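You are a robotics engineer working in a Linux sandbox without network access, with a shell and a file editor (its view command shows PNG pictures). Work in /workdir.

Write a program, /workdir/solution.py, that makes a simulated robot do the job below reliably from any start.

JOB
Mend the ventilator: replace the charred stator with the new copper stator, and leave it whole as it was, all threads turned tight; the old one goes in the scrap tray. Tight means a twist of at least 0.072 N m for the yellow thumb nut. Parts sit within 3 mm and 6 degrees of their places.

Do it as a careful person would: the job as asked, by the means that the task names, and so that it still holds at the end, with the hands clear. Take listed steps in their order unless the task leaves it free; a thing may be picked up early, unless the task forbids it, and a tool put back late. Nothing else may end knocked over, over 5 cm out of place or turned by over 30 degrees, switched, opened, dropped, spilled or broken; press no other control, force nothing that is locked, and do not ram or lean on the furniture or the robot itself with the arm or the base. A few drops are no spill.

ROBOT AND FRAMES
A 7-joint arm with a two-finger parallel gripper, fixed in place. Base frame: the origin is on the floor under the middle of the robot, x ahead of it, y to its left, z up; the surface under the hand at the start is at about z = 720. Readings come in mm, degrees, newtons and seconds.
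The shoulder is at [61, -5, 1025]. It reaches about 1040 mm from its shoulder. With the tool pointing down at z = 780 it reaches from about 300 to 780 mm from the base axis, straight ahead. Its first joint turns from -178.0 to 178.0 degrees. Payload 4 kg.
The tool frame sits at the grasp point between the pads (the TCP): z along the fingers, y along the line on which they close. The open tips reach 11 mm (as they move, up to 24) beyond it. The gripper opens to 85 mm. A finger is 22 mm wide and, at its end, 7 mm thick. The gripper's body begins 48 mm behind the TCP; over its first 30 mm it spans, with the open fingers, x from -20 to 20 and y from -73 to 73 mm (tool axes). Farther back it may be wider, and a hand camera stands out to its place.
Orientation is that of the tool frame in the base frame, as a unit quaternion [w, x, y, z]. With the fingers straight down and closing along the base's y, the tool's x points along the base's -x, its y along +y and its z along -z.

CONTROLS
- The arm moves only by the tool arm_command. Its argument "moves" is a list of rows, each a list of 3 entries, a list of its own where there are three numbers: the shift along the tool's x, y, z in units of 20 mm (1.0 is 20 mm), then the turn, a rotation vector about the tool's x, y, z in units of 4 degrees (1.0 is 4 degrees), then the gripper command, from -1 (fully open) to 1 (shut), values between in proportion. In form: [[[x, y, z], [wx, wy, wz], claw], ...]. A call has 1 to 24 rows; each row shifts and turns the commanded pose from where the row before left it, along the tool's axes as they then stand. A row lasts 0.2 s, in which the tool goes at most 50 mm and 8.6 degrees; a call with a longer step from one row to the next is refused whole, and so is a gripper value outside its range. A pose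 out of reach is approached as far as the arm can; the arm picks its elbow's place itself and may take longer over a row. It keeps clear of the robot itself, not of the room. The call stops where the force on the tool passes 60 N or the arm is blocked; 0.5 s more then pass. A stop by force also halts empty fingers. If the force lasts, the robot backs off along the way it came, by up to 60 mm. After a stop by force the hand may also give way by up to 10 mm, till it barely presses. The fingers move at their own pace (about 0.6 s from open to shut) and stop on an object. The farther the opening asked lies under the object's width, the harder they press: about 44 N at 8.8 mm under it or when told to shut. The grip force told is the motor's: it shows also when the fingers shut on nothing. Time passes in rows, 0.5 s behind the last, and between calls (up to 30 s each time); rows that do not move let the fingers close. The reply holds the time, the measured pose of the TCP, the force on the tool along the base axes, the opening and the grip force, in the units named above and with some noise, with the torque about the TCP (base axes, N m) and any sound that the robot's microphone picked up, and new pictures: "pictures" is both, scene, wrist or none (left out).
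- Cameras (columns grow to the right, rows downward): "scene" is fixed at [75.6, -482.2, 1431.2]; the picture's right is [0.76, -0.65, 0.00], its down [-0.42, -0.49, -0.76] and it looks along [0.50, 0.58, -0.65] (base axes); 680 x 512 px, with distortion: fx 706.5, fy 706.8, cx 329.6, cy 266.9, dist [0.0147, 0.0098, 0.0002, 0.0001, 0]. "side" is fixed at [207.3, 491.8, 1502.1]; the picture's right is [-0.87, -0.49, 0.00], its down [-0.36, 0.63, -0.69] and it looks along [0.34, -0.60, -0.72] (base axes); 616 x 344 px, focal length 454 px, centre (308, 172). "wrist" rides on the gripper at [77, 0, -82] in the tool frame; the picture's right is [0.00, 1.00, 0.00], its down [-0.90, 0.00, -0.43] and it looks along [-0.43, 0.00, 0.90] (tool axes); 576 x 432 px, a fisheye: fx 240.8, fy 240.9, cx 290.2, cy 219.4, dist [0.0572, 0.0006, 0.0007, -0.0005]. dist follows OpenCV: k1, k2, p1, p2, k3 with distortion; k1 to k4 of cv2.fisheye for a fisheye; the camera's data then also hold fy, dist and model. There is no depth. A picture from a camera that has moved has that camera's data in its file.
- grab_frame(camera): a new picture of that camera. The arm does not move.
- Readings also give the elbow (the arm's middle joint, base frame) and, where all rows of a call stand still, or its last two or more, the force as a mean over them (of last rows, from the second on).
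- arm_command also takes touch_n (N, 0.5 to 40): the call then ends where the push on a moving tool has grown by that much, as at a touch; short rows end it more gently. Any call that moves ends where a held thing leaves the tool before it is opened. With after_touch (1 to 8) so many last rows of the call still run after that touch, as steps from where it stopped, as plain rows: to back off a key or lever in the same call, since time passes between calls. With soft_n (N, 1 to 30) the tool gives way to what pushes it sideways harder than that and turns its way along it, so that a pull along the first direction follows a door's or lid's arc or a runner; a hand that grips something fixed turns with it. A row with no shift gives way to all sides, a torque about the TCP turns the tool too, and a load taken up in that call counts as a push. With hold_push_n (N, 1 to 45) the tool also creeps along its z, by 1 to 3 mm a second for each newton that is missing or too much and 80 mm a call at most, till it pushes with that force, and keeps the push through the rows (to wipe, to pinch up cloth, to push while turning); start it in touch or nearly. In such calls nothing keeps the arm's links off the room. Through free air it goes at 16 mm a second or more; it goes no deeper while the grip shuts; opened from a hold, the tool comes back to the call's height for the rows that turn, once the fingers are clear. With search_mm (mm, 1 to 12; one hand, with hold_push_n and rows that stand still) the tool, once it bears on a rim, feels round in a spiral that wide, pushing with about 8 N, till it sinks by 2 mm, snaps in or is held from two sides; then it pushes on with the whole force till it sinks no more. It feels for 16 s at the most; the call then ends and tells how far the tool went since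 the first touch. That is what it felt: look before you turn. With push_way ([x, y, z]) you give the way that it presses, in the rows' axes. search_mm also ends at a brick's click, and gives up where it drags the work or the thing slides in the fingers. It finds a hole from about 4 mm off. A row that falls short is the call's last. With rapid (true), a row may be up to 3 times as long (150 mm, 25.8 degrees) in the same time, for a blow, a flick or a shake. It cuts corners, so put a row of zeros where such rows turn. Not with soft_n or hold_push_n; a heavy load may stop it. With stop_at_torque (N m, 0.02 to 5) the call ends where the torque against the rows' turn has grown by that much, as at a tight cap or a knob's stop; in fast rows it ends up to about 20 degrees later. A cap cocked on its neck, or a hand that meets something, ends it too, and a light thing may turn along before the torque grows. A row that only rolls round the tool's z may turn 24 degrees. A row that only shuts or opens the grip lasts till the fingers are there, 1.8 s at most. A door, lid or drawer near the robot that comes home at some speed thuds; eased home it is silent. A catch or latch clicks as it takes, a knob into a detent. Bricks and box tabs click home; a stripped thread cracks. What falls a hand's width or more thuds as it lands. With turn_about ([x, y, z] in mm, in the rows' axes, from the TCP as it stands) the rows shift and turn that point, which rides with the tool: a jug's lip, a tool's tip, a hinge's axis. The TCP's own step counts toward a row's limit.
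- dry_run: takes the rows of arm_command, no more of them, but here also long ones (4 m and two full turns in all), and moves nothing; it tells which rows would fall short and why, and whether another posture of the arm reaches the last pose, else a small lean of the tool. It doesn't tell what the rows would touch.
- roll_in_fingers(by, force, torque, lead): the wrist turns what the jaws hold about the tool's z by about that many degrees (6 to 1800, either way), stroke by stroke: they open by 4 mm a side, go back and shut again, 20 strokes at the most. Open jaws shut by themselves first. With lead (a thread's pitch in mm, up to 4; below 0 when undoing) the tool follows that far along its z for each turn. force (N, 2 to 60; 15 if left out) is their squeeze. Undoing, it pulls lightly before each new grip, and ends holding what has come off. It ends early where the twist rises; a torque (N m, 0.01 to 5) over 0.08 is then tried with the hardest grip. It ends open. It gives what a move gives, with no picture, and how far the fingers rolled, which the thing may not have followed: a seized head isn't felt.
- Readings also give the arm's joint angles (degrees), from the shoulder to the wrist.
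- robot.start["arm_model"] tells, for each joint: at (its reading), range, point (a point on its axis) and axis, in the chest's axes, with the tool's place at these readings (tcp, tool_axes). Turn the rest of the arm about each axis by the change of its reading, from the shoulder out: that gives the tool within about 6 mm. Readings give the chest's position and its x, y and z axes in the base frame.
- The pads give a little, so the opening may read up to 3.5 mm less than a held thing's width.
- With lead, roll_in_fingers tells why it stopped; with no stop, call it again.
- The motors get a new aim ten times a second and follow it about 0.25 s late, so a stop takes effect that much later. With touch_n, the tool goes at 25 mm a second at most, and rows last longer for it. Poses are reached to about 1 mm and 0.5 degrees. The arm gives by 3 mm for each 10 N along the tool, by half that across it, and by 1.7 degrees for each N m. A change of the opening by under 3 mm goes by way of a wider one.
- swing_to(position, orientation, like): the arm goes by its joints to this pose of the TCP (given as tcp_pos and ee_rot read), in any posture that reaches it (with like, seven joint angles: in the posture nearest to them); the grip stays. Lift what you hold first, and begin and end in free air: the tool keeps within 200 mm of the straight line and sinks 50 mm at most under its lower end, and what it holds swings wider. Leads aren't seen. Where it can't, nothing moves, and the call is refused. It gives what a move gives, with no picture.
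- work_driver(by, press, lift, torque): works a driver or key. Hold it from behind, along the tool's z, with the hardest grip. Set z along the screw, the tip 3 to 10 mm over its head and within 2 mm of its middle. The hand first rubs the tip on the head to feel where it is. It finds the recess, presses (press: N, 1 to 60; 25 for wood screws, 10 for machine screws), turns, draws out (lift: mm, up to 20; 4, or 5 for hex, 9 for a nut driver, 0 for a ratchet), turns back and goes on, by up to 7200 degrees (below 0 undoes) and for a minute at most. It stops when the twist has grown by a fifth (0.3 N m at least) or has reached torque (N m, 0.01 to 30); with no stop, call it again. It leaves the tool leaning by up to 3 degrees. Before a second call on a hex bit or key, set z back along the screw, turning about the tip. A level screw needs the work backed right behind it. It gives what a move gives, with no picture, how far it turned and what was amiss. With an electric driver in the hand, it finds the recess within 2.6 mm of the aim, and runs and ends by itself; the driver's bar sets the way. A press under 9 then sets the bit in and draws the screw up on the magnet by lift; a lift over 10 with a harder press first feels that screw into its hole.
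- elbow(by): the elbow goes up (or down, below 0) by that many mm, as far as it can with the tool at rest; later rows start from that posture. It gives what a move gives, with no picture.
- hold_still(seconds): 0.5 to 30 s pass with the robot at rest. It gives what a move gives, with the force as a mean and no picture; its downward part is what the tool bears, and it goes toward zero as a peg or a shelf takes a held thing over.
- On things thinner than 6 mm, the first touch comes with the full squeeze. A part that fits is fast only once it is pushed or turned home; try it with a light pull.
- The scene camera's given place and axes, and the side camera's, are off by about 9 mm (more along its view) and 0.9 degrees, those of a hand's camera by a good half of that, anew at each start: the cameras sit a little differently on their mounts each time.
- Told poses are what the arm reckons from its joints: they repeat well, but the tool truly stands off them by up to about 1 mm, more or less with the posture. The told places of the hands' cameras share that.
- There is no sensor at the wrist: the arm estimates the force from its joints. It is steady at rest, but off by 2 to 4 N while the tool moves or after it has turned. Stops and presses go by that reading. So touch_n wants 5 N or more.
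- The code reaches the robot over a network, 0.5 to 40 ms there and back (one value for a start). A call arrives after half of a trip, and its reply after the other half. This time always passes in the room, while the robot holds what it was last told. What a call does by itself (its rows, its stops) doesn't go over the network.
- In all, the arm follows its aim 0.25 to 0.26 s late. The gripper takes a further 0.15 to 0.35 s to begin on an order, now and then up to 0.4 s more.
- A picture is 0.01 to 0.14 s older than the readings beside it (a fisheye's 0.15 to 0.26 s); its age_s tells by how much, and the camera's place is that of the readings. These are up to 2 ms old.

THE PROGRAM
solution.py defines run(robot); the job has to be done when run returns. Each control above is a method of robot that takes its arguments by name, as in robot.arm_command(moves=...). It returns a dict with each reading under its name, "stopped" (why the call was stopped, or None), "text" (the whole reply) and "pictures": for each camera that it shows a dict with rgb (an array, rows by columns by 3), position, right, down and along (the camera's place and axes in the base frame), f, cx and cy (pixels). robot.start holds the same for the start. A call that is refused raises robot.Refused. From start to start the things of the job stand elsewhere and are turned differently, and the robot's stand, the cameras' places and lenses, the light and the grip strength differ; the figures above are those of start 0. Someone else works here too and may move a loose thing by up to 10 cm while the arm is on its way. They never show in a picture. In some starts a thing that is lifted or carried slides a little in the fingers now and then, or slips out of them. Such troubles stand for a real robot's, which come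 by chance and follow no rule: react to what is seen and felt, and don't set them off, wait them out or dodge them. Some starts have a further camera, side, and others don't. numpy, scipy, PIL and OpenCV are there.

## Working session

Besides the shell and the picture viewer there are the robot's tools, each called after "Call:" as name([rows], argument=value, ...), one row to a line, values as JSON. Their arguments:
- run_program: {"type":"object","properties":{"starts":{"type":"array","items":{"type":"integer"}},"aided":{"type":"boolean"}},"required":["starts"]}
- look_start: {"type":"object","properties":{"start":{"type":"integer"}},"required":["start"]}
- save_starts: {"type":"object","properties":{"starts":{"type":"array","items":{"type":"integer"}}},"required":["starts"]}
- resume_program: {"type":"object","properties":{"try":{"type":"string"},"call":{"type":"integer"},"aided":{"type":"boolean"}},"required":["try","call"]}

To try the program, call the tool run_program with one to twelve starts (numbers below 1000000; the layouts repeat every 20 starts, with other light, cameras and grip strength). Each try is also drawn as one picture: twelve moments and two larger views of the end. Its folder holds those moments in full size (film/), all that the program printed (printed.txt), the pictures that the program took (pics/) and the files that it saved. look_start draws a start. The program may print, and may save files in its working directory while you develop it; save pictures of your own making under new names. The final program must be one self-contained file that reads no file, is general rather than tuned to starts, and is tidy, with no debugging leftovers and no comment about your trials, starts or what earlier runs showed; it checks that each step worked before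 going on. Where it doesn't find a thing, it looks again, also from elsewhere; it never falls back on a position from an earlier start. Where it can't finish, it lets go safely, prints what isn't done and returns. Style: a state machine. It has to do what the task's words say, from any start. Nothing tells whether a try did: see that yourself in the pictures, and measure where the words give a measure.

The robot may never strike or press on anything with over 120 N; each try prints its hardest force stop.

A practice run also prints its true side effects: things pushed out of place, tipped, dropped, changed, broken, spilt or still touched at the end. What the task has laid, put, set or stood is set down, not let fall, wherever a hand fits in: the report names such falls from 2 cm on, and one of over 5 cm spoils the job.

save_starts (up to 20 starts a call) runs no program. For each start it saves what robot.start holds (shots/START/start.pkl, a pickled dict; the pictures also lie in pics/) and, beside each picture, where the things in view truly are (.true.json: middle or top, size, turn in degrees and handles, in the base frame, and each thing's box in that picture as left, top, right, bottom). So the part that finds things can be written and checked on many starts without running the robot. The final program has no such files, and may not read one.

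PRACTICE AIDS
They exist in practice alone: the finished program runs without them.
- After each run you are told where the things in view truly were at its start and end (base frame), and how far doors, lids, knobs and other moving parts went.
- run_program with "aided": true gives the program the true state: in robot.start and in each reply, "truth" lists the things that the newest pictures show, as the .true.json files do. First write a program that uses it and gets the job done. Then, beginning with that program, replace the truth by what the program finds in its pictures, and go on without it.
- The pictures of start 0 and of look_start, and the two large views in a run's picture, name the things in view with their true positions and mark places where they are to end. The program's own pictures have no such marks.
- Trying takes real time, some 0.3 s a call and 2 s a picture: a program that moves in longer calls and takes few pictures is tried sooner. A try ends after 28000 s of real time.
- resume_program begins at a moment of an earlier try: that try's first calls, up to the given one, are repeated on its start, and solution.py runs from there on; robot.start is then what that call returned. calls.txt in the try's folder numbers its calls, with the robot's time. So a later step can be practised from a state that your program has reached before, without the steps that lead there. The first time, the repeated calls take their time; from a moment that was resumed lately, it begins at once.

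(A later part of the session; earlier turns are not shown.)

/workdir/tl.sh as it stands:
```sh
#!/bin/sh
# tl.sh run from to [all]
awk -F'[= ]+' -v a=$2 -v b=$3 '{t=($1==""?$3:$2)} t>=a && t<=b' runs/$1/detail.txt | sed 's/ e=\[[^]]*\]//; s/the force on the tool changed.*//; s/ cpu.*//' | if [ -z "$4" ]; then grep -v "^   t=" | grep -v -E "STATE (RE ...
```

Call:
run_program(starts=[109,111,114,116])

```text
start 109: the program ran to its end; ended at 1619 s after 781 calls; force stops 0; side effects: none; picture: runs/031_start109/film.png
truly, at the start (base frame, mm): copper stator middle [490.0, 121.0, 739.0], turned 109.0 degrees; small rotor middle [450.0, -35.0, 799.0], turned -90.0 degrees; bearing bridge middle [450.0, -35.0, 801.0], turned -90.0 degrees; brown oil collar middle [450.0, -35.0, 818.0], turned -90.0 degrees; blue impeller middle [450.0, -46.0, 835.0], turned -90.0 degrees; yellow thumb nut middle [427.0, -12.0, 799.0], turned -90.0 degrees; white nose cap middle [450.0, -35.0, 857.0], turned -90.0 degrees; charred stator middle [450.0, -35.0, 777.0], turned -90.0 degrees; scrap top [590.0, -265.0, 724.0], turned -90.0 degrees
truly, at the end (base frame, mm): copper stator middle [450.0, -35.0, 777.0], turned -91.0 degrees; small rotor middle [450.0, -35.0, 799.0], turned -91.0 degrees; bearing bridge middle [450.0, -35.0, 801.0], turned -90.0 degrees; brown oil collar middle [450.0, -35.0, 818.0], turned -90.0 degrees; blue impeller middle [450.0, -45.0, 835.0], turned -90.0 degrees; yellow thumb nut middle [473.0, -58.0, 799.0], turned -79.0 degrees; yellow thumb nut middle [427.0, -12.0, 799.0], turned -112.0 degrees; white nose cap middle [450.0, -35.0, 857.0], turned -84.0 degrees; charred stator middle [589.0, -265.0, 743.0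], turned -46.0 degrees; scrap top [590.0, -265.0, 724.0], turned -90.0 degrees; rotor rest middle [570.0, 95.0, 731.0], turned -90.0 degrees; ventilator leaflet middle [764.0, -35.0, 853.0], turned -90.0 degrees; scrap tray middle [590.0, -265.0, 734.0], turned -90.0 degrees
t=701 SETBACK INSERT [('new stator', 'ventilator')] it slipped out of the fingers at [ -0.    1.5 148. ]
t=720 SEE new stator spindle 0.21 [449.7 -34.8 724.5] yaw -134.7 tilt 0 d [  0.    0.  -33.2]  cpu 1.8
t=784 HELD new stator False [ 0.5  0.  33.2] [ 3.4 -0.8  0. ] -0.3 0.20 [3.4 0.8 0. ] 
t=784 SETBACK INSERT [('new stator', 'ventilator')] it does not go in at [  1.1  -0.6 118.8]
t=911 HELD bridge False [-0.2  0.  40.2] [ 4.1  0.3 -0. ] 0.1 0.46 [ 1.3 -4.   0. ] 
t=911 SETBACK INSERT [('bridge', 'ventilator')] it does not go in at [  0.1   0.2 172.6]
t=1020 SETBACK SCREW [('nut 2', 'ventilator')] there is no nut on the stud at [ 25.5 -25.8 106.9]
t=1025 SEE nut 2 spindle 0.08 [472.7 -57.7 791.9] yaw 135.2 tilt 0 d [0.  0.  0.2]  cpu 0.1
The ventilator is mended, and the charred stator is in the scrap tray.

start 111: the program ran to its end; ended at 1182 s after 601 calls; force stops 0; side effects: none; picture: runs/031_start111/film.png
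truly, at the start (base frame, mm): copper stator middle [557.0, 272.0, 739.0], turned 91.0 degrees; small rotor middle [450.0, -35.0, 799.0], turned -90.0 degrees; bearing bridge middle [450.0, -35.0, 801.0], turned -90.0 degrees; brown oil collar middle [450.0, -35.0, 818.0], turned -90.0 degrees; blue impeller middle [450.0, -46.0, 835.0], turned -90.0 degrees; yellow thumb nut middle [427.0, -12.0, 799.0], turned -90.0 degrees; white nose cap middle [450.0, -35.0, 857.0], turned -90.0 degrees; charred stator middle [450.0, -35.0, 777.0], turned -90.0 degrees; scrap top [590.0, -265.0, 724.0], turned -90.0 degrees; rotor rest middle [570.0, 95.0, 731.0], turned -90.0 degrees; ventilator leaflet middle [764.0, -35.0, 853.0], turned -90.0 degrees
truly, at the end (base frame, mm): copper stator middle [450.0, -35.0, 777.0], turned 90.0 degrees; small rotor middle [450.0, -35.0, 799.0], turned -89.0 degrees; bearing bridge middle [450.0, -35.0, 801.0], turned -91.0 degrees; brown oil collar middle [450.0, -35.0, 818.0], turned -90.0 degrees; blue impeller middle [450.0, -45.0, 835.0], turned -90.0 degrees; yellow thumb nut middle [473.0, -58.0, 799.0], turned -68.0 degrees; yellow thumb nut middle [427.0, -12.0, 799.0], turned -55.0 degrees; white nose cap middle [450.0, -35.0, 857.0], turned -84.0 degrees; charred stator middle [592.0, -264.0, 743.0], turned -45.0 degrees; scrap top [590.0, -265.0, 724.0], turned -90.0 degrees; rotor rest middle [569.0, 94.0, 731.0], turned -90.0 degrees; ventilator leaflet middle [764.0, -35.0, 853.0], turned -90.0 degrees; scrap tray middle [590.0, -265.0, 734.0], turned -90.0 degrees
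The ventilator is mended, and the charred stator is in the scrap tray.

start 114: the program ran to its end; ended at 1266 s after 636 calls; force stops 0; side effects: none; picture: runs/031_start114/film.png
truly, at the start (base frame, mm): copper stator middle [377.0, 140.0, 739.0], turned -147.0 degrees; small rotor middle [450.0, 15.0, 799.0], turned -90.0 degrees; bearing bridge middle [450.0, 15.0, 801.0], turned -90.0 degrees; brown oil collar middle [450.0, 15.0, 818.0], turned -90.0 degrees; blue impeller middle [450.0, 4.0, 835.0], turned -90.0 degrees; yellow thumb nut middle [427.0, 38.0, 799.0], turned -90.0 degrees; white nose cap middle [450.0, 15.0, 857.0], turned -90.0 degrees; charred stator middle [450.0, 15.0, 777.0], turned -90.0 degrees; scrap top [590.0, -215.0, 724.0], turned -90.0 degrees; scrap tray middle [590.0, -215.0, 734.0], turned -90.0 degrees; rotor rest middle [570.0, 145.0, 731.0], turned -90.0 degrees; ventilator leaflet middle [754.0, 84.0, 853.0], turned -88.0 degrees
truly, at the end (base frame, mm): copper stator middle [450.0, 15.0, 777.0], turned -89.0 degrees; small rotor middle [450.0, 15.0, 799.0], turned -90.0 degrees; bearing bridge middle [450.0, 16.0, 801.0], turned 90.0 degrees; brown oil collar middle [450.0, 15.0, 818.0], turned -84.0 degrees; blue impeller middle [450.0, 4.0, 835.0], turned -90.0 degrees; yellow thumb nut middle [473.0, -8.0, 799.0], turned -127.0 degrees; yellow thumb nut middle [427.0, 38.0, 799.0], turned -80.0 degrees; white nose cap middle [450.0, 15.0, 857.0], turned -113.0 degrees; charred stator middle [592.0, -215.0, 743.0], turned -135.0 degrees; scrap top [590.0, -215.0, 724.0], turned -90.0 degrees; rotor rest middle [570.0, 145.0, 731.0], turned -90.0 degrees; ventilator leaflet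 middle [754.0, 84.0, 853.0], turned -88.0 degrees; scrap tray middle [590.0, -215.0, 734.0], turned -90.0 degrees
t=626 SETBACK INSERT [('bridge', 'ventilator')] it slipped out of the fingers at [ -20.1 -172.   177.3]
The ventilator is mended, and the charred stator is in the scrap tray.

start 116: the program ran to its end; ended at 1441 s after 735 calls; force stops 0; side effects: none; picture: runs/031_start116/film.png
truly, at the start (base frame, mm): copper stator middle [449.0, 347.0, 739.0], turned 175.0 degrees; small rotor middle [500.0, 115.0, 799.0], turned -90.0 degrees; bearing bridge middle [500.0, 115.0, 801.0], turned -90.0 degrees; blue impeller middle [500.0, 104.0, 835.0], turned -90.0 degrees; white nose cap middle [500.0, 115.0, 857.0], turned -90.0 degrees; charred stator middle [500.0, 115.0, 777.0], turned -90.0 degrees; scrap top [640.0, -115.0, 724.0], turned -90.0 degrees
truly, at the end (base frame, mm): copper stator middle [500.0, 115.0, 777.0], turned 90.0 degrees; small rotor middle [500.0, 115.0, 799.0], turned -93.0 degrees; bearing bridge middle [500.0, 115.0, 801.0], turned -90.0 degrees; blue impeller middle [500.0, 105.0, 835.0], turned -89.0 degrees; yellow thumb nut middle [523.0, 92.0, 799.0], turned 12.0 degrees; yellow thumb nut middle [477.0, 138.0, 799.0], turned 21.0 degrees; white nose cap middle [500.0, 115.0, 857.0], turned -110.0 degrees; charred stator middle [643.0, -116.0, 743.0], turned -135.0 degrees; scrap top [640.0, -115.0, 724.0], turned -90.0 degrees; rotor rest middle [619.0, 245.0, 731.0], turned -90.0 degrees; ventilator leaflet middle [784.0, 202.0, 853.0], turned -96.0 degrees; scrap tray middle [640.0, -115.0, 734.0], turned -90.0 degrees
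t=1404 SINK cap False -2.9
t=1410 SINK cap False -1.9
The ventilator is mended, and the charred stator is in the scrap tray.
```

```bash
cd /workdir; ./tl.sh 031_start109 690 1250 | cut -c1-150 | grep -v -E "DRY|NUT wrench"; echo ======; ./tl.sh 031_start116 1330 1450 all | cut -c1-165 | tail -62
```

```text
t=699 STATE INSERT [('new stator', 'ventilator')] 1
t=701 SETBACK INSERT [('new stator', 'ventilator')] it slipped out of the fingers at [ -0.    1.5 148. ]
#41 #42 #43 t=720 SEE new stator spindle 0.21 [449.7 -34.8 724.5] yaw -134.7 tilt 0 d [  0.    0.  -33.2] 
t=720 SPOT new stator 0.45 [ 31.9 128.2   0. ] yaw 150 tilt 0 
#44 #45 #46 #47 t=747 INSPECT new stator True 0.37 [482.   94.2 738.7] yaw -29 tilt 0 
#48 t=767 SEE new stator free 0.39 [481.8  94.3 719.7] yaw 150.6 tilt 0 d [-0.2  0.1  0. ] 
t=767 STATE PICK [('new stator', 'ventilator')] 3
t=777 STATE INSERT [('new stator', 'ventilator')] 3
#49 t=784 HELD new stator False [ 0.5  0.  33.2] [ 3.4 -0.8  0. ] -0.3 0.20 [3.4 0.8 0. ] 
t=784 SETBACK INSERT [('new stator', 'ventilator')] it does not go in at [  1.1  -0.6 118.8]
t=784 STATE PARK [('new stator', 'ventilator')] 4
#50 #51 #52 #53 t=813 INSPECT new stator True 0.38 [498.5 185.1 738.7] yaw 113 tilt 0 
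#54 t=835 SEE new stator free 0.43 [498.5 185.1 719.7] yaw 112.5 tilt 0 d [-0.  0.  0.] 
t=835 STATE PICK [('new stator', 'ventilator')] 5
t=845 STATE INSERT [('new stator', 'ventilator')] 5
#55 t=849 HELD new stator True [ 0.   0.  34.1] [-0.1  0.2  0. ] -0.2 0.30 [-0.2 -0.4  0. ] 
t=856 SINK new stator True -0.2
#56 t=864 SEE new stator spindle 0.37 [449.7 -34.8 757.1] yaw 134.6 tilt 0 d [ 0.   0.  -0.6] 
#57 t=869 SEE rotor free 0.39 [570.6  94.6 732.7] yaw 0.0 tilt 0 d [-0.  -0.3  0. ] 
t=869 STATE PICK [('rotor', 'ventilator')] 1
t=879 STATE INSERT [('rotor', 'ventilator')] 1
#58 t=882 HELD rotor True [  0.    0.  104.6] [-0.7  0.2 -0. ] 0.0 0.43 [-1.3  0.7  0. ] 
t=890 SINK rotor True 0.2
#59 t=894 SEE rotor spindle 0.42 [449.7 -34.8 745.9] yaw 29.8 tilt 0 d [ 0.   0.  -0.8] 
#60 t=898 SEE bridge free 0.59 [361.7  95.2 719.7] yaw 174.6 tilt 0 d [ 0.1 -0.1  0. ] 
t=898 STATE PICK [('bridge', 'ventilator')] 1
t=907 STATE INSERT [('bridge', 'ventilator')] 1
#61 t=911 HELD bridge False [-0.2  0.  40.2] [ 4.1  0.3 -0. ] 0.1 0.46 [ 1.3 -4.   0. ] 
t=911 SETBACK INSERT [('bridge', 'ventilator')] it does not go in at [  0.1   0.2 172.6]
t=911 STATE PARK [('bridge', 'ventilator')] 2
#62 t=920 SEE bridge free 0.63 [478.7 126.1 719.7] yaw 173.7 tilt 0 d [-2.1  1.5  0. ] 
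t=920 STATE PICK [('bridge', 'ventilator')] 3
t=930 STATE INSERT [('bridge', 'ventilator')] 3
#63 t=933 HELD bridge True [-0.4  0.  40.1] [0.7 0.1 0. ] -0.1 0.48 [ 0.3 -1.3  0. ] 
t=958 SINK bridge True 1.1
#64 t=962 SEE bridge spindle 0.46 [449.7 -34.8 787.8] yaw 134.7 tilt 0 d [0.  0.  0.1] 
#65 t=967 SEE nut 2 free 0.63 [400.9 157.9 719.7] yaw 0.0 tilt 0 d [-0.3 -0.1  0. ] 
t=967 STATE PICK [('nut 2', 'ventilator')] 1
t=976 STATE INSERT [('nut 2', 'ventilator')] 1
#66 t=979 HELD nut 2 True [-3.8  0.  27.2] [ 0.1  0.5 -0. ] 0.0 0.37 [ 0.2 -1.   0. ] 
t=1009 SINK nut 2 True -5.6
t=1014 STATE SCREW [('nut 2', 'ventilator')] 1
t=1020 SETBACK SCREW [('nut 2', 'ventilator')] there is no nut on the stud at [ 25.5 -25.8 106.9]
#67 t=1025 SEE nut 2 spindle 0.08 [472.7 -57.7 791.9] yaw 135.2 tilt 0 d [0.  0.  0.2] 
#68 #69 #70 t=1041 SEE nut 2 spindle 0.27 [472.7 -57.7 782.5] yaw 135.2 tilt 0 d [ 0.   0.  -9.2] 
t=1041 SPOT nut 2 0.75 [ 77.6 -52.9   0. ] yaw 0 tilt 0 
#71 #72 #73 #74 t=1064 INSPECT nut 2 True 0.61 [527.7 -88.9 726.4] yaw 114 tilt 90 
#75 t=1076 SEE nut 2 free 0.49 [520.8 -92.1 726.4] yaw 113.4 tilt 90 d [-0.1 -0.2  0. ] 
t=1076 STATE PICK [('nut 2', 'ventilator')] 3
t=1085 STATE PARK [('nut 2', 'ventilator')] 3
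t=1107 SWING [ -5.   9.  -5.  96.   1.  75. -91.]
#76 #77 #78 #79 t=1130 INSPECT nut 2 True 0.63 [407.3 102.7 727.2] yaw 0 tilt 0 
#80 t=1140 SEE nut 2 free 0.63 [407.9 102.3 719.7] yaw 0.0 tilt 0 d [ 0.6 -0.3  0. ] 
t=1140 STATE PICK [('nut 2', 'ventilator')] 4
t=1149 STATE INSERT [('nut 2', 'ventilator')] 4
#81 t=1152 HELD nut 2 True [-4.   0.  30.7] [-0.1  0.4 -0. ] 0.0 0.44 [-0.3 -0.8  0. ] 
t=1158 SINK nut 2 True -0.2
t=1162 STATE SCREW [('nut 2', 'ventilator')] 4
t=1169 NUT height 4.6
======
t=1386 PIC 73 cap_locate
t=1386 SEE cap free 0.61 [519.4 263.7 719.6] yaw 0.0 tilt 0 d [ 0.3 -0.1  0. ] 
t=1386 STATE PICK [('cap', 'ventilator')] 1
   t=1387 n=1 p=[517.7 263.6 791.1] y=165.0 pi=0 F=[1.9, 0.2, -1.8] w=40.8 gf=0.2 j=[ 27  46  -5  87   5  47 -49] []  
   t=1388 n=3 p=[518.3 263.3 770.6] y=165.0 pi=0 F=[3.2, -0.9, -0.9] w=40.8 gf=0.1 j=[ 27  48  -5  88   6  45 -49] []  
   t=1389 n=2 p=[519.2 263.8 771.7] y=165.0 pi=0 F=[2.2, -0.3, -0.3] w=40.8 gf=0.1 j=[ 27  48  -5  88   6  45 -49] []  
   t=1392 n=9 p=[519.2 264.  746.2] y=165.0 pi=0 F=[0.2, -0.1, 0.9] w=40.8 gf=0.0 j=[ 27  51  -5  88   6  42 -49] ['touch_']  
   t=1393 n=2 p=[519.1 264.  746.1] y=165.0 pi=0 F=[0.0, 0.2, 1.1] w=22.1 gf=39.7 j=[ 27  51  -5  88   6  42 -49] []  
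t=1393 STATE LIFT [('cap', 'ventilator')] 1
   t=1395 n=6 p=[519.3 264.2 776.2] y=165.0 pi=0 F=[-0.3, -0.2, -2.1] w=22.1 gf=39.5 j=[ 27  48  -5  87   5  45 -49] ['touch_']  
t=1395 STATE INSERT [('cap', 'ventilator')] 1
   t=1397 n=9 p=[499.7 114.9 890.4] y=149.9 pi=-0 F=[1.2, 0.6, -1.7] w=22.1 gf=40.1 j=[ 12  30  -3  98   2  53 -46] []  
   t=1398 n=1 p=[499.7 115.2 890. ] y=149.9 pi=-0 F=[0.8, 0.9, -1.8] w=22.1 gf=39.7 j=[ 12  30  -3  98   2  53 -46] ['pictur']  
t=1398 PIC 74 cap_insert
t=1398 HELD cap True [ 0.5  0.  26.5] [ 0.1 -0.  -0. ] 0.0 0.46 [ 0.2 -0.1  0. ] 
   t=1399 n=2 p=[499.7 115.2 882.8] y=149.9 pi=-0 F=[-0.1, 0.3, -0.1] w=22.1 gf=40.1 j=[ 12  30  -3  98   2  52 -46] []  
   t=1400 n=2 p=[500.1 114.3 883.2] y=149.9 pi=-0 F=[-1.4, 0.9, 0.4] w=22.1 gf=39.6 j=[ 12  30  -3  98   2  52 -46] []  
   t=1402 n=6 p=[500.8 114.8 873.1] y=150.3 pi=-0 F=[0.4, -1.5, 0.7] w=22.1 gf=39.8 j=[ 12  31  -3  99   2  50 -46] ['touch_'] stopped in row 6: 
   t=1403 n=2 p=[500.5 114.9 871.7] y=150.3 pi=-0 F=[0.5, 1.7, -3.4] w=22.4 gf=40.2 j=[ 12  31  -3  99   2  50 -46] ['touch_'] stopped in row 2: 
   t=1404 n=2 p=[500.8 114.5 871.2] y=150.3 pi=-0 F=[-0.3, 0.3, 4.3] w=22.4 gf=40.3 j=[ 12  31  -3  99   2  50 -45] ['touch_']  
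t=1404 SINK cap False -2.9
   t=1405 n=3 p=[499.9 114.2 891.7] y=150.3 pi=-0 F=[-0.1, -1.7, -0.4] w=22.4 gf=39.6 j=[ 12  29  -3  98   1  53 -45] []  ['heard: pop']
   t=1406 n=1 p=[499.9 114.1 891. ] y=150.3 pi=-0 F=[-0.3, -1.8, -0.6] w=22.4 gf=39.9 j=[ 12  29  -3  98   1  53 -45] ['pictur']  
t=1406 PIC 75 cap_insert
t=1406 HELD cap True [ 0.6 -0.  26.5] [-0.4 -0.1  0. ] 0.0 0.46 [-0.7  0.5  0. ] 
   t=1407 n=2 p=[500.1 114.6 884.1] y=151.9 pi=-0 F=[-0.3, -2.3, 0.1] w=22.4 gf=39.6 j=[ 12  30  -3  99   2  51 -44] []  
   t=1408 n=2 p=[500.4 114.3 882.8] y=151.9 pi=-0 F=[-1.3, -2.4, 0.5] w=22.4 gf=39.4 j=[ 12  30  -3  99   2  51 -44] []  
   t=1410 n=5 p=[501.2 114.6 872.2] y=151.9 pi=-0 F=[0.9, 1.4, 5.6] w=22.4 gf=40.3 j=[ 12  31  -3 100   2  49 -44] ['touch_']  
t=1410 SINK cap False -1.9
   t=1411 n=3 p=[500.8 113.7 891.2] y=151.9 pi=-0 F=[0.0, 0.7, -0.7] w=22.4 gf=39.8 j=[ 12  29  -3  98   2  52 -44] []  
   t=1411 n=1 p=[500.8 113.8 890.8] y=151.9 pi=-0 F=[-0.2, 1.0, -0.7] w=22.4 gf=39.7 j=[ 12  29  -3  98   2  52 -44] ['pictur']  
t=1411 PIC 76 cap_insert
t=1411 HELD cap True [ 0.2 -0.1 26.5] [-0.1  0.2 -0. ] 0.0 0.47 [-0.4 -0.3  0. ] 
   t=1413 n=2 p=[500.5 114.4 884.3] y=147.9 pi=-0 F=[2.1, 1.6, -0.4] w=22.4 gf=39.6 j=[ 13  30  -2  99   1  51 -48] []  
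   t=1414 n=2 p=[500.5 114.3 882.6] y=147.9 pi=-0 F=[1.3, -0.3, 0.3] w=22.4 gf=39.3 j=[ 13  30  -2  99   1  51 -48] []  
   t=1415 n=5 p=[501.  114.7 872.8] y=147.8 pi=-0 F=[-0.5, 0.1, -0.7] w=22.4 gf=39.3 j=[ 13  31  -2 100   1  50 -48] ['touch_'] stopped in row 5: 
   t=1416 n=2 p=[501.2 115.  872.8] y=148.0 pi=-0 F=[-0.9, 2.4, 1.6] w=22.4 gf=39.6 j=[ 13  31  -2 100   1  50 -48] ['touch_'] stopped in row 2: 
t=1416 SINK cap True -1.3
   t=1418 n=3 p=[500.7 114.8 871.4] y=147.8 pi=-0 F=[-1.0, -1.1, 0.1] w=22.4 gf=39.5 j=[ 13  31  -2 100   1  49 -48] ['touch_'] stopped in row 3: 
   t=1419 n=3 p=[501.  114.8 871.4] y=147.8 pi=-0 F=[-0.2, -0.3, 0.7] w=22.4 gf=39.6 j=[ 13  31  -2 100   1  49 -48] ['touch_'] stopped in row 3: 
   t=1421 n=2 p=[501.  114.8 871.4] y=147.8 pi=-0 F=[0.2, -0.6, -0.2] w=38.4 gf=0.0 j=[ 13  31  -2 100   1  49 -48] []  
   t=1422 n=3 p=[500.5 114.6 917. ] y=147.8 pi=-0 F=[1.5, -0.3, -0.4] w=38.4 gf=0.1 j=[ 13  27  -2  96   1  56 -48] []  
t=1422 STATE PRESS [('cap', 'ventilator')] 1
   t=1423 n=2 p=[500.7 114.6 915.9] y=147.8 pi=-0 F=[0.6, 0.7, -0.2] w=0.0 gf=29.3 j=[ 13  27  -2  96   1  56 -48] []  
   t=1424 n=1 p=[500.5 114.8 900.4] y=147.8 pi=-0 F=[2.4, 0.1, 0.5] w=0.0 gf=29.0 j=[ 13  28  -2  98   1  54 -48] []  
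   t=1426 n=9 p=[501.  114.8 890.9] y=147.8 pi=0 F=[-1.9, -0.2, 0.6] w=0.0 gf=30.0 j=[ 13  29  -2  98   1  52 -48] ['touch_'] stopped in row 8: 
   t=1427 n=6 p=[501.4 115.1 891. ] y=147.8 pi=0 F=[-0.3, -0.4, 0.9] w=0.0 gf=28.8 j=[ 13  29  -2  98   1  52 -48] ['touch_'] stopped in row 4: 
   t=1428 n=1 p=[500.2 114.7 917.8] y=147.8 pi=0 F=[-0.3, -0.9, -1.6] w=0.0 gf=29.1 j=[ 13  27  -2  96   1  57 -47] []  
   t=1430 n=2 p=[500.2 114.7 917.7] y=147.8 pi=0 F=[-0.3, 0.2, -0.8] w=40.1 gf=0.1 j=[ 13  27  -2  96   1  57 -47] []  
t=1430 STATE LOCATE [('cap', 'ventilator')] 1
   t=1430 n=1 p=[500.2 114.7 917.6] y=147.8 pi=0 F=[-0.2, 0.1, -0.6] w=40.1 gf=0.0 j=[ 13  27  -2  96   1  57 -47] ['pictur']  
t=1430 PIC 77 cap_locate
t=1430 SEE cap spindle 0.61 [500.6 114.6 844.8] yaw 29.9 tilt 0 d [ 0.   0.  -0.8] 
t=1430 STATE LOCATE [('old stator', 'tray')] 1
   t=1431 n=1 p=[500.2 114.7 917.6] y=147.8 pi=0 F=[0.2, 0.6, -0.2] w=40.1 gf=0.1 j=[ 13  27  -2  96   1  57 -47] []  
   t=1435 n=11 p=[ 641.7 -117.5  799.4] y=134.7 pi=0 F=[1.2, 0.7, 0.8] w=76.2 gf=0.1 j=[-10  52   4  71  -3  57 -32] []  
   t=1436 n=1 p=[ 641.2 -117.3  799.4] y=134.7 pi=0 F=[2.2, 1.2, 1.4] w=76.2 gf=0.1 j=[-10  52   4  71  -3  57 -32] ['pictur']  
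t=1436 PIC 78 oldstator_locate
t=1436 SEE old stator free 0.40 [ 643.7 -116.5  723.6] yaw 90.5 tilt 0 d [ 0.1 -0.3  0. ] 
t=1436 STATE WITHDRAW [] 
   t=1438 n=3 p=[ 642.  -117.3  883.4] y=134.7 pi=0 F=[0.5, -0.3, -0.3] w=76.2 gf=0.0 j=[-10  46   4  66  -3  68 -32] []  
   t=1441 n=11 p=[479.4 114.  969.4] y=180.0 pi=0 F=[-0.3, -1.1, -1.6] w=84.7 gf=0.0 j=[  8  22  -9  94   4  64 -19] []  
```

View /workdir/runs/031_start116/film.png

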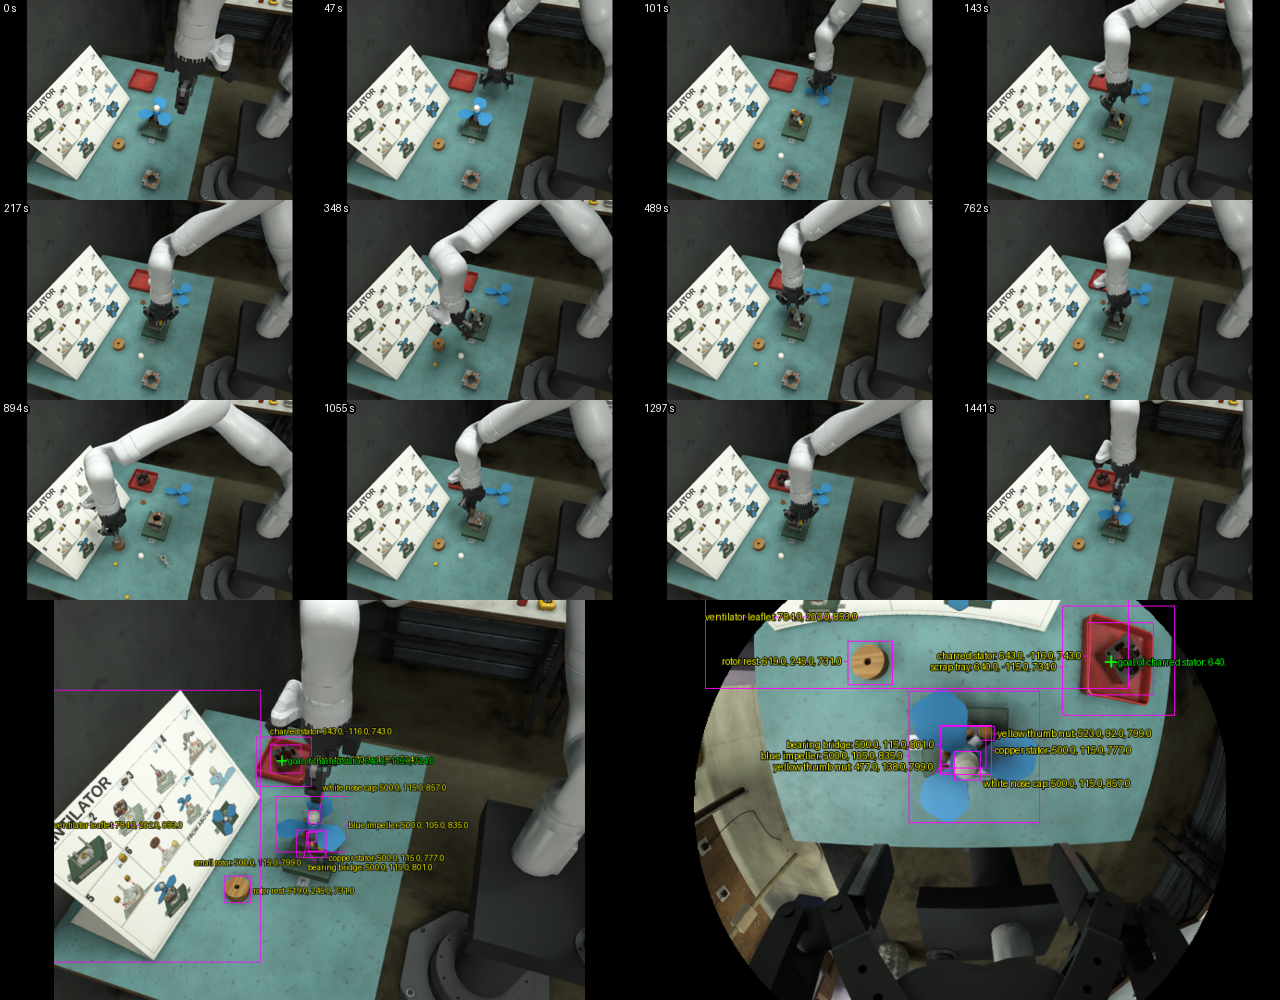

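```bash
cd /workdir; ./tl.sh 031_start109 965 1021 all | sed 's/ j=\[[^]]*\]//' | cut -c1-190; grep -h "went since" runs/031_start109/detail.txt | sed 's/.*hold_p/hold_p/' | cut -c1-300; echo =====; ./tl.sh 031_start116 0 1400 | grep -E "NUT|STATE (UNSCREW|SCREW)|SINK" | sed 's/^t=\([0-9]*\) NUT \(.\)[a-z_]* /\1:\2/' | tr '\n' ' '
```

```text
   t=967 n=12 p=[399.7 160.5 791. ] y=165.0 pi=0 F=[0.2, -0.6, -0.9] w=31.5 gf=0.1 []  
   t=967 n=1 p=[399.7 160.2 791.5] y=165.0 pi=0 F=[0.4, -0.5, -2.1] w=31.5 gf=0.1 ['pictur']  
t=967 PIC 65 nut2_locate
t=967 SEE nut 2 free 0.63 [400.9 157.9 719.7] yaw 0.0 tilt 0 d [-0.3 -0.1  0. ] 
t=967 STATE PICK [('nut 2', 'ventilator')] 1
   t=968 n=1 p=[399.7 160.2 791.5] y=165.0 pi=0 F=[0.3, -0.6, -2.6] w=31.5 gf=0.0 []  
   t=969 n=3 p=[398.4 160.  764.9] y=165.0 pi=0 F=[-0.5, 2.1, 0.2] w=31.5 gf=0.1 []  
   t=970 n=2 p=[405.2 156.7 770.7] y=165.0 pi=0 F=[-1.7, 1.7, -2.9] w=31.5 gf=0.0 []  
   t=972 n=8 p=[405.1 157.3 745.7] y=165.0 pi=0 F=[0.7, -2.3, 2.7] w=31.5 gf=0.1 ['touch_']  
   t=974 n=2 p=[405.  157.2 746.8] y=165.0 pi=0 F=[-0.3, -1.7, 2.0] w=12.9 gf=32.1 []  
t=974 STATE LIFT [('nut 2', 'ventilator')] 1
   t=976 n=6 p=[405.4 157.1 776.8] y=165.0 pi=0 F=[1.4, -0.3, -2.3] w=12.9 gf=31.9 ['touch_']  
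t=976 STATE INSERT [('nut 2', 'ventilator')] 1
   t=978 n=11 p=[472.3 -55.3 851.3] y=175.2 pi=-1 F=[0.7, 0.4, 0.7] w=12.9 gf=31.6 []  
   t=979 n=1 p=[472.2 -54.9 851.7] y=175.2 pi=-1 F=[0.4, 0.0, 0.0] w=12.9 gf=32.3 ['pictur']  
t=979 PIC 66 nut2_insert
t=979 HELD nut 2 True [-3.8  0.  27.2] [ 0.1  0.5 -0. ] 0.0 0.37 [ 0.2 -1.   0. ] 
   t=980 n=3 p=[472.2 -54.2 829.5] y=175.2 pi=-1 F=[1.4, 1.8, 7.2] w=12.9 gf=31.7 []  
   t=981 n=2 p=[475.8 -57.1 829.4] y=175.2 pi=-1 F=[0.2, 2.5, 3.0] w=12.9 gf=32.2 []  
   t=982 n=6 p=[475.8 -57.3 829.4] y=175.3 pi=-1 F=[1.0, -1.7, 1.6] w=12.9 gf=31.5 ['touch_'] stopped in row 2: 
   t=983 n=4 p=[475.8 -57.3 829.4] y=175.3 pi=-1 F=[-0.9, 1.0, 0.3] w=12.9 gf=32.0 ['touch_'] stopped in row 2: 
   t=1000 n=2 p=[480.2 -52.2 826.9] y=176.9 pi=-2 F=[-4.4, -1.8, 7.5] w=12.9 gf=31.8 ['hold_p', 'search', 'push_w']  ['the tool went since
   t=1002 n=4 p=[480.4 -51.9 826.9] y=176.9 pi=-2 F=[0.5, 0.1, 0.6] w=12.9 gf=32.2 ['touch_'] stopped in row 3: 
   t=1003 n=4 p=[481.3 -52.1 826.7] y=176.9 pi=-2 F=[0.0, 1.0, 0.5] w=12.9 gf=32.3 ['touch_'] stopped in row 3: 
   t=1009 n=2 p=[486.1 -54.  818.2] y=177.4 pi=-2 F=[-0.2, 2.2, 3.3] w=12.9 gf=31.9 ['hold_p', 'search', 'push_w'] stopped in row 2: it sa
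t=1009 SINK nut 2 True -5.6
   t=1010 n=2 p=[486.1 -54.  818.2] y=177.4 pi=-2 F=[-0.3, 1.9, 3.4] w=12.9 gf=31.4 []  
   t=1011 n=1 p=[486.2 -54.  818.2] y=177.4 pi=-2 F=[-0.7, 1.8, 5.1] w=12.9 gf=31.8 []  
   t=1012 n=4 p=[483.4 -69.4 819.1] y=97.4 pi=-2 F=[-0.2, -16.5, 1.6] w=12.9 gf=31.8 ['turn_a', 'rapid']  
   t=1014 n=2 p=[483.5 -69.5 819.1] y=97.4 pi=-2 F=[0.2, -0.2, -0.4] w=20.4 gf=0.0 []  
t=1014 STATE SCREW [('nut 2', 'ventilator')] 1
   t=1015 n=1 p=[483.9 -57.3 843.1] y=97.4 pi=-2 F=[-1.8, -0.4, 0.2] w=20.4 gf=0.1 []  
   t=1016 n=2 p=[482.7 -57.6 842.9] y=97.4 pi=-2 F=[0.6, 0.5, 0.0] w=0.0 gf=24.4 []  
   t=1018 n=7 p=[475.7 -60.3 843.4] y=135.2 pi=0 F=[1.1, 2.2, -0.1] w=0.0 gf=23.5 []  
   t=1020 n=6 p=[475.2 -60.6 826.6] y=135.2 pi=0 F=[-1.3, -0.1, 2.7] w=0.0 gf=23.5 ['touch_']  
t=1020 SETBACK SCREW [('nut 2', 'ventilator')] there is no nut on the stud at [ 25.5 -25.8 106.9]
t=1020 STATE RECOVER [('nut 2', 'ventilator')] 2
   t=1021 n=2 p=[475.3 -60.5 826.7] y=135.2 pi=0 F=[-0.6, -0.2, 2.9] w=9.9 gf=0.0 []  
hold_p', 'search', 'push_w']  ['the tool went since the first touch: [-1.0, 0.4, -1.0]']
hold_p', 'search', 'push_w']  ['the tool went since the first touch: [4.2, 5.1, -2.5]']
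hold_p', 'search', 'push_w'] stopped in row 2: it sank and bears again, or is held from two sides;  ['the tool went since the first touch: [4.5, -2.0, -8.4]']
=====
t=149 STATE UNSCREW [('nut 1', 'table')] 1 157:h0.0 167:w0.0 173:w0.0 234:h2.2 284:f0.0 292:f0.0 300:f1.0 t=444 STATE UNSCREW [('nut 2', 'table')] 1 452:h0.0 462:w0.0 468:w0.0 531:h2.1 580:f0.0 588:f0.0 597:f1.0 t=805 SINK rotor True -0.1 t=872 SINK new stator True -0.1 t=907 SINK rotor True 0.1 t=933 SINK bridge True -0.1 t=958 SINK nut 2 True -0.5 t=962 STATE SCREW [('nut 2', 'ventilator')] 1 970:h4.8 1097:h-0.2 1107:w0.0 1113:w1.0 1120:w1.0 1126:w1.0 1132:h-0.1 t=1155 SINK nut 1 True -0.3 t=1160 STATE SCREW [('nut 1', 'ventilator')] 1 1167:h4.6 1289:h0.1 1298:w1.0 1305:w1.0 1312:w0.0 1318:w1.0 1324:h0.0 t=1352 SINK collar True 0.4 t=1378 SINK impeller True -0.1 
```

```bash
cd /workdir; for r in runs/031_start*; do echo $r; grep -E "SINK|HELD" $r/detail.txt | awk '{printf "%s ", $0; if ($2=="SINK") print ""}' | sed 's/  */ /g; s/\[ /[/g' | cut -c1-200; done; cat x_crop.py
```

```text
runs/031_start109
t=643 HELD rotor True [0.7 0. 103.3] [0.2 0.3 0. ] 0.0 0.49 [0.1 -0.7 0. ] t=649 SINK rotor True -0.1 
t=784 HELD new stator False [0.5 0. 33.2] [3.4 -0.8 0. ] -0.3 0.20 [3.4 0.8 0. ] t=849 HELD new stator True [0. 0. 34.1] [-0.1 0.2 0. ] -0.2 0.30 [-0.2 -0.4 0. ] t=856 SINK new stator True -0.2 
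t=882 HELD rotor True [0. 0. 104.6] [-0.7 0.2 -0. ] 0.0 0.43 [-1.3 0.7 0. ] t=890 SINK rotor True 0.2 
t=911 HELD bridge False [-0.2 0. 40.2] [4.1 0.3 -0. ] 0.1 0.46 [1.3 -4. 0. ] t=933 HELD bridge True [-0.4 0. 40.1] [0.7 0.1 0. ] -0.1 0.48 [0.3 -1.3 0. ] t=958 SINK bridge True 1.1 
t=979 HELD nut 2 True [-3.8 0. 27.2] [0.1 0.5 -0. ] 0.0 0.37 [0.2 -1. 0. ] t=1009 SINK nut 2 True -5.6 
t=1152 HELD nut 2 True [-4. 0. 30.7] [-0.1 0.4 -0. ] 0.0 0.44 [-0.3 -0.8 0. ] t=1158 SINK nut 2 True -0.2 
t=1341 HELD nut 1 True [4.2 0. 31.6] [-0.1 0.5 0. ] 0.0 0.37 [-0.2 -1. 0. ] t=1346 SINK nut 1 True -0.3 
t=1536 HELD collar True [-0. 0. 24.3] [-0.3 -0.1 0. ] 0.0 0.52 [-0.4 0.5 0. ] t=1543 SINK collar True 0.4 
t=1564 HELD impeller True [0.2 0. 37. ] [0.1 0.2 -0. ] 4.5 0.53 [-0.2 -0.4 0. ] t=1571 SINK impeller True -0.5 
t=1589 HELD cap True [-0.3 0. 27. ] [0.2 0. -0. ] 0.0 0.45 [0.2 -0.3 0. ] t=1595 SINK cap True -2.0 
runs/031_start111
t=530 HELD rotor True [0.2 0. 103.4] [-0. 0.1 0. ] 0.0 0.55 [-0.1 -0.1 0. ] t=535 SINK rotor True 0.1 
t=590 HELD new stator True [-0.6 0. 33.4] [0. 0.1 -0. ] -0.2 0.32 [0. -0.1 0. ] t=597 SINK new stator True 0.1 
t=623 HELD rotor True [0.1 0. 102.9] [-0.6 -0. -0. ] 0.0 0.45 [-0.8 0.8 0. ] t=631 SINK rotor True 0.5 
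t=652 HELD bridge True [-0. 0. 39.7] [0.3 0.4 0. ] -0.5 0.48 [-0.5 -0.9 0. ] t=660 SINK bridge True -0.1 
t=681 HELD nut 2 True [-3.8 0. 30.8] [-0.1 0.2 -0. ] 0.0 0.55 [-0.1 -0.4 0. ] t=686 SINK nut 2 True -0.4 
t=895 HELD nut 1 True [4. 0. 31.] [-0. 0.1 -0. ] 0.0 0.54 [-0.1 -0.2 0. ] t=899 SINK nut 1 True -0.4 
t=1099 HELD collar True [0.3 0. 25.4] [0.1 0.1 -0. ] 0.0 0.53 [-0.1 -0.3 0. ] t=1106 SINK collar True 0.3 
t=1126 HELD impeller True [0.3 0. 36.6] [-0.2 0.1 -0. ] -0.1 0.56 [-0.4 0.2 0. ] t=1132 SINK impeller True 0.0 
t=1152 HELD cap True [0.6 0. 26.9] [0.3 0.2 0. ] 0.0 0.49 [0.2 -0.6 0. ] t=1158 SINK cap True -2.0 
runs/031_start114
t=509 HELD rotor True [-1.2 0. 102.9] [0.5 0.1 0. ] 0.0 0.53 [0.8 -0.6 0. ] t=514 SINK rotor True 0.1 
t=570 HELD new stator True [-0.9 0. 30.8] [-0.1 -0.3 -0. ] 0.1 0.27 [-0.1 0.5 0. ] t=578 SINK new stator True 0.2 
t=599 HELD rotor True [-0. 0. 102.5] [-0.9 -0. -0. ] 0.0 0.41 [-1.2 1.3 0. ] t=607 SINK rotor True -0.0 
t=775 HELD bridge True [-0.6 0. 39.5] [0. 0.2 -0. ] 0.2 0.48 [-0.3 -0.2 0. ] t=784 SINK bridge True -0.2 
t=806 HELD nut 2 True [-4. 0. 29.9] [0. 0.1 -0. ] 0.0 0.46 [0.1 -0.3 0. ] t=811 SINK nut 2 True 0.6 
t=994 HELD nut 1 True [4. 0. 30.5] [0. -0.2 -0. ] 0.0 0.39 [0.1 0.5 0. ] t=998 SINK nut 1 True 0.0 
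t=1182 HELD collar True [0.1 0. 26.7] [-0.3 -0. -0. ] 0.0 0.50 [-0.3 0.5 0. ] t=1189 SINK collar True -0.3 
t=1210 HELD impeller True [0.4 0. 37.3] [-0.3 0.1 -0. ] 0.2 0.55 [-0.5 0.2 0. ] t=1216 SINK impeller True -0.2 
t=1236 HELD cap True [-0. 0. 27.7] [0.1 0.1 -0. ] 0.0 0.46 [-0. -0.3 0. ] t=1242 SINK cap True -2.1 
runs/031_start116
t=799 HELD rotor True [0.7 0. 103.2] [0.6 0.1 -0. ] 0.0 0.51 [1.2 -0.6 0. ] t=805 SINK rotor True -0.1 
t=865 HELD new stator True [0.4 0. 31.7] [-0.2 -0. -0. ] -0.6 0.37 [0.1 0.3 0. ] t=872 SINK new stator True -0.1 
t=899 HELD rotor True [-0.4 0. 102.8] [0.2 0. 0. ] 0.0 0.42 [0.3 -0.2 0. ] t=907 SINK rotor True 0.1 
t=926 HELD bridge True [0.4 0. 40.1] [0.1 0.2 0. ] 0.3 0.44 [0.1 -0.4 0. ] t=933 SINK bridge True -0.1 
t=953 HELD nut 2 True [-3.5 0. 31.5] [-0. 0.4 -0. ] 0.0 0.45 [-0.2 -0.8 0. ] t=958 SINK nut 2 True -0.5 
t=1151 HELD nut 1 True [3.8 0. 31.7] [0. 0.1 -0. ] 0.0 0.44 [0.1 -0.2 0. ] t=1155 SINK nut 1 True -0.3 
t=1345 HELD collar True [-0.3 0. 25.3] [0. 0. 0.] 0.0 0.53 [-0. -0.1 0. ] t=1352 SINK collar True 0.4 
t=1372 HELD impeller True [-0.2 0. 38.2] [-0.2 -0.1 0. ] 0.4 0.54 [-0.2 0.4 0. ] t=1378 SINK impeller True -0.1 
t=1398 HELD cap True [0.5 0. 26.5] [0.1 -0. -0. ] 0.0 0.46 [0.2 -0.1 0. ] t=1404 SINK cap False -2.9 
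t=1406 HELD cap True [0.6 -0. 26.5] [-0.4 -0.1 0. ] 0.0 0.46 [-0.7 0.5 0. ] t=1410 SINK cap False -1.9 
t=1411 HELD cap True [0.2 -0.1 26.5] [-0.1 0.2 -0. ] 0.0 0.47 [-0.4 -0.3 0. ] t=1416 SINK cap True -1.3 
from dat import *
g=lib('shapes','fit','terrain')
def crops(run,items,cols,size=260):
    ims=[];lab=[]
    for nums,k,half in items:
      for n in nums:
        d=load(glob.glob(f'runs/{run}/{n:03d}_*')[0]); v=view_of(g,d)
        t=min(tr(d,NAMES[k]),key=lambda t:np.linalg.norm(np.array(t['centre'])-d['tcp']))
        p=np.array([t['centre']],float)
        ims.append(overlay(d,v,p+[[0,0,0]],centre=v.pixels(p)[0],half=half,size=size)); lab.append(f"{n} t{t['tilt']} y{t['yaw']}")
    sheet(ims,cols,labels=lab)
```

```bash
cd /workdir; awk -F'[= ]+' '{t=($1==""?$3:$2)} t>=934 && t<=968' runs/031_start109/detail.txt | grep "^   t" | sed 's/ j=\[[^]]*\]//; s/ w=.*gf=[0-9.]*//' | cut -c1-150; echo ====; ./tl.sh 031_start116 300 445 | cut -c1-150; ./tl.sh 031_start116 597 800 | cut -c1-150; grep -h "^   t=" runs/031_start116/detail.txt | awk -F'[= ]+' '{t=$3; if (t-p>14) print p, t, $4, $5; p=t}' | tr '\n' ';'
```

```text
   t=934 n=2 p=[450.7 -33.7 885.9] e=[1.  0.7 0.1] y=112.7 pi=0 F=[-0.1, -0.4, -0.4] []  
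   t=935 n=2 p=[449.9 -34.9 885.8] e=[1.2 0.3 0.1] y=112.7 pi=0 F=[0.4, 1.0, -0.6] []  
   t=940 n=22 p=[449.9 -35.2 829.9] e=[0. 0. 0.] y=112.7 pi=0 F=[0.0, -1.5, 0.6] ['touch_'] stopped in row 22: the force on the tool changed by as muc
   t=941 n=3 p=[449.9 -35.1 829.9] e=[0. 0. 0.] y=112.7 pi=0 F=[-0.1, 1.3, -0.7] ['touch_'] stopped in row 2: the force on the tool changed by as much
   t=958 n=2 p=[449.1 -34.8 828.9] e=[0. 0. 0.] y=112.6 pi=1 F=[3.7, -3.8, 6.1] ['hold_p', 'search', 'push_w']  ['the tool went since the first touch:
   t=960 n=2 p=[449.2 -34.8 829. ] e=[0.1 0.  0.1] y=112.6 pi=1 F=[-1.6, 0.3, -0.6] []  
   t=961 n=3 p=[444.2 -31.5 869. ] e=[-4.9  3.3 -4.9] y=112.6 pi=1 F=[-1.1, -0.8, -3.2] []  
   t=962 n=1 p=[444.1 -31.5 868.5] e=[-5.   3.3 -5.4] y=112.6 pi=1 F=[-0.7, -0.6, -2.0] ['pictur']  
   t=963 n=1 p=[444.8 -31.6 876.1] e=[-4.3  3.2 -4.3] y=112.6 pi=1 F=[-1.5, -0.4, -3.2] []  
   t=967 n=12 p=[399.7 160.5 791. ] e=[-5.3  3.6 -4.7] y=165.0 pi=0 F=[0.2, -0.6, -0.9] []  
   t=967 n=1 p=[399.7 160.2 791.5] e=[-5.3  3.3 -4.2] y=165.0 pi=0 F=[0.4, -0.5, -2.1] ['pictur']  
   t=968 n=1 p=[399.7 160.2 791.5] e=[-5.   3.4 -4.2] y=165.0 pi=0 F=[0.3, -0.6, -2.6] []  
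====
t=300 NUT follows_pull 1.0
t=302 STATE PARK [('nut 1', 'table')] 1
t=310 DRY True [458.7 258.  745.1] turn 177 pitch -15
#18 t=314 SEE nut 1 free 0.53 [445.  248.8 726.3] yaw 125.0 tilt 90 d [ 1.  -0.7  0. ] 
t=314 DRY True [459.  258.6 745.1] turn 182 pitch -15
t=314 STATE PICK [('nut 1', 'table')] 2
t=314 DRY True [459.  258.6 745.1] turn 182 pitch -15
t=322 STATE PARK [('nut 1', 'table')] 2
t=322 DRY False [593.8 341.3 739.1] turn 78 pitch 68
t=322 DRY False [572.4 390.7 739.1] turn 78 pitch 68
t=322 DRY False [521.  419.9 739.1] turn 78 pitch 68
t=322 DRY True [588.3 337.9 739.1] turn 98 pitch 68
t=341 SWING [ -5.   9.  -6.  96.   1.  75. -91.]
#19 #20 #21 #22 t=364 INSPECT nut 1 True 0.66 [600.6 324.8 726.3] yaw -138 tilt 90 
t=364 DRY True [594.1 331.9 745.1] turn 280 pitch -15
#23 t=380 SEE nut 1 free 0.48 [605.  319.7 726.3] yaw -136.9 tilt 90 d [-0.6  0.4  0. ] 
t=380 DRY True [593.4 332.1 745.1] turn 281 pitch -15
t=380 STATE PICK [('nut 1', 'table')] 3
t=380 DRY True [593.4 332.1 745.1] turn 281 pitch -15
t=388 STATE PARK [('nut 1', 'table')] 3
t=388 DRY False [593.7 341.5 738.8] turn 78 pitch 68
t=388 DRY False [572.3 390.9 738.8] turn 78 pitch 68
t=388 DRY False [520.8 420.1 738.8] turn 78 pitch 68
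t=388 DRY True [588.1 338.1 738.8] turn 98 pitch 68
t=408 SWING [ -6.   9.  -6.  96.   1.  75. -91.]
#24 #25 #26 #27 t=431 INSPECT nut 1 True 0.65 [600.5 322.8 727.1] yaw 0 tilt 0 
#28 t=441 SEE nut 1 free 0.67 [601.3 322.6 719.6] yaw 0.0 tilt 0 d [ 0.7 -0.2  0. ] 
#29 t=444 SEE nut 2 spindle 0.65 [523.4  91.7 790.7] yaw 134.9 tilt 0 d [ 0.   0.  -0.8] 
t=444 STATE UNSCREW [('nut 2', 'table')] 1
t=597 NUT follows_pull 1.0
t=599 STATE PARK [('nut 2', 'table')] 1
t=608 DRY True [458.5 259.4 745.1] turn 177 pitch -15
#30 t=611 SEE nut 2 free 0.55 [444.9 250.8 726.3] yaw 123.5 tilt 90 d [ 1.1 -0.   0. ] 
t=611 DRY True [459.1 260.2 745.1] turn 180 pitch -15
t=611 STATE PICK [('nut 2', 'table')] 2
t=611 DRY True [459.1 260.2 745.1] turn 180 pitch -15
t=620 STATE PARK [('nut 2', 'table')] 2
t=620 DRY False [541.9 400.1 738.7] turn 78 pitch 68
t=620 DRY False [500.6 429.4 738.7] turn 78 pitch 68
t=620 DRY True [495.8 434.9 738.7] turn 98 pitch 68
t=640 SWING [ -4.   9.  -4.  96.   1.  75. -90.]
#31 #32 #33 #34 t=664 INSPECT nut 2 True 0.62 [509.7 424.  726.3] yaw -125 tilt 90 
t=664 DRY True [501.9 429.5 745.1] turn 280 pitch -15
#35 t=680 SEE nut 2 free 0.49 [515.8 419.7 726.3] yaw -124.8 tilt 90 d [-0.  0.  0.] 
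t=680 DRY True [501.8 429.4 745.1] turn 281 pitch -15
t=680 STATE PICK [('nut 2', 'table')] 3
t=680 DRY True [501.8 429.4 745.1] turn 281 pitch -15
t=688 STATE PARK [('nut 2', 'table')] 3
t=688 DRY False [541.8 400.2 738.9] turn 78 pitch 68
t=688 DRY False [500.5 429.5 738.9] turn 78 pitch 68
t=688 DRY True [495.7 434.9 738.9] turn 98 pitch 68
t=716 SWING [ -4.   9.  -5.  96.   1.  75. -91.]
#36 #37 #38 #39 t=740 INSPECT nut 2 True 0.63 [513.  423.7 727.1] yaw 0 tilt 0 
#40 t=752 SEE nut 2 free 0.68 [513.8 423.7 719.6] yaw 0.0 tilt 0 d [0.8 0.  0. ] 
#41 t=757 SEE bridge spindle 0.53 [500.6 114.6 787.5] yaw 134.8 tilt 0 d [ 0.   0.  -0.1] 
t=757 STATE PICK [('bridge', 'table')] 1
#42 t=768 SEE rotor spindle 0.41 [500.6 114.6 747.4] yaw 29.9 tilt 0 d [0.  0.  0.8] 
t=768 STATE PARK [('bridge', 'table')] 1
#43 t=777 SEE bridge free 0.60 [430.7 253.7 719.6] yaw 147.1 tilt 0 d [-0.2 -0.3  0. ] 
#44 t=781 SEE rotor spindle 0.44 [500.6 114.6 746.7] yaw 29.9 tilt 0 d [0.  0.  0.2] 
t=781 STATE PICK [('rotor', 'rest')] 1
t=793 STATE INSERT [('rotor', 'rest')] 1
#45 t=796 SEE rest free 0.72 [621.  244.  719.6] yaw 0.0 tilt 0 d [0.5 0.1 0. ] 
#46 t=799 HELD rotor True [  0.7   0.  103.2] [ 0.6  0.1 -0. ] 0.0 0.51 [ 1.2 -0.6  0. ] 
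```

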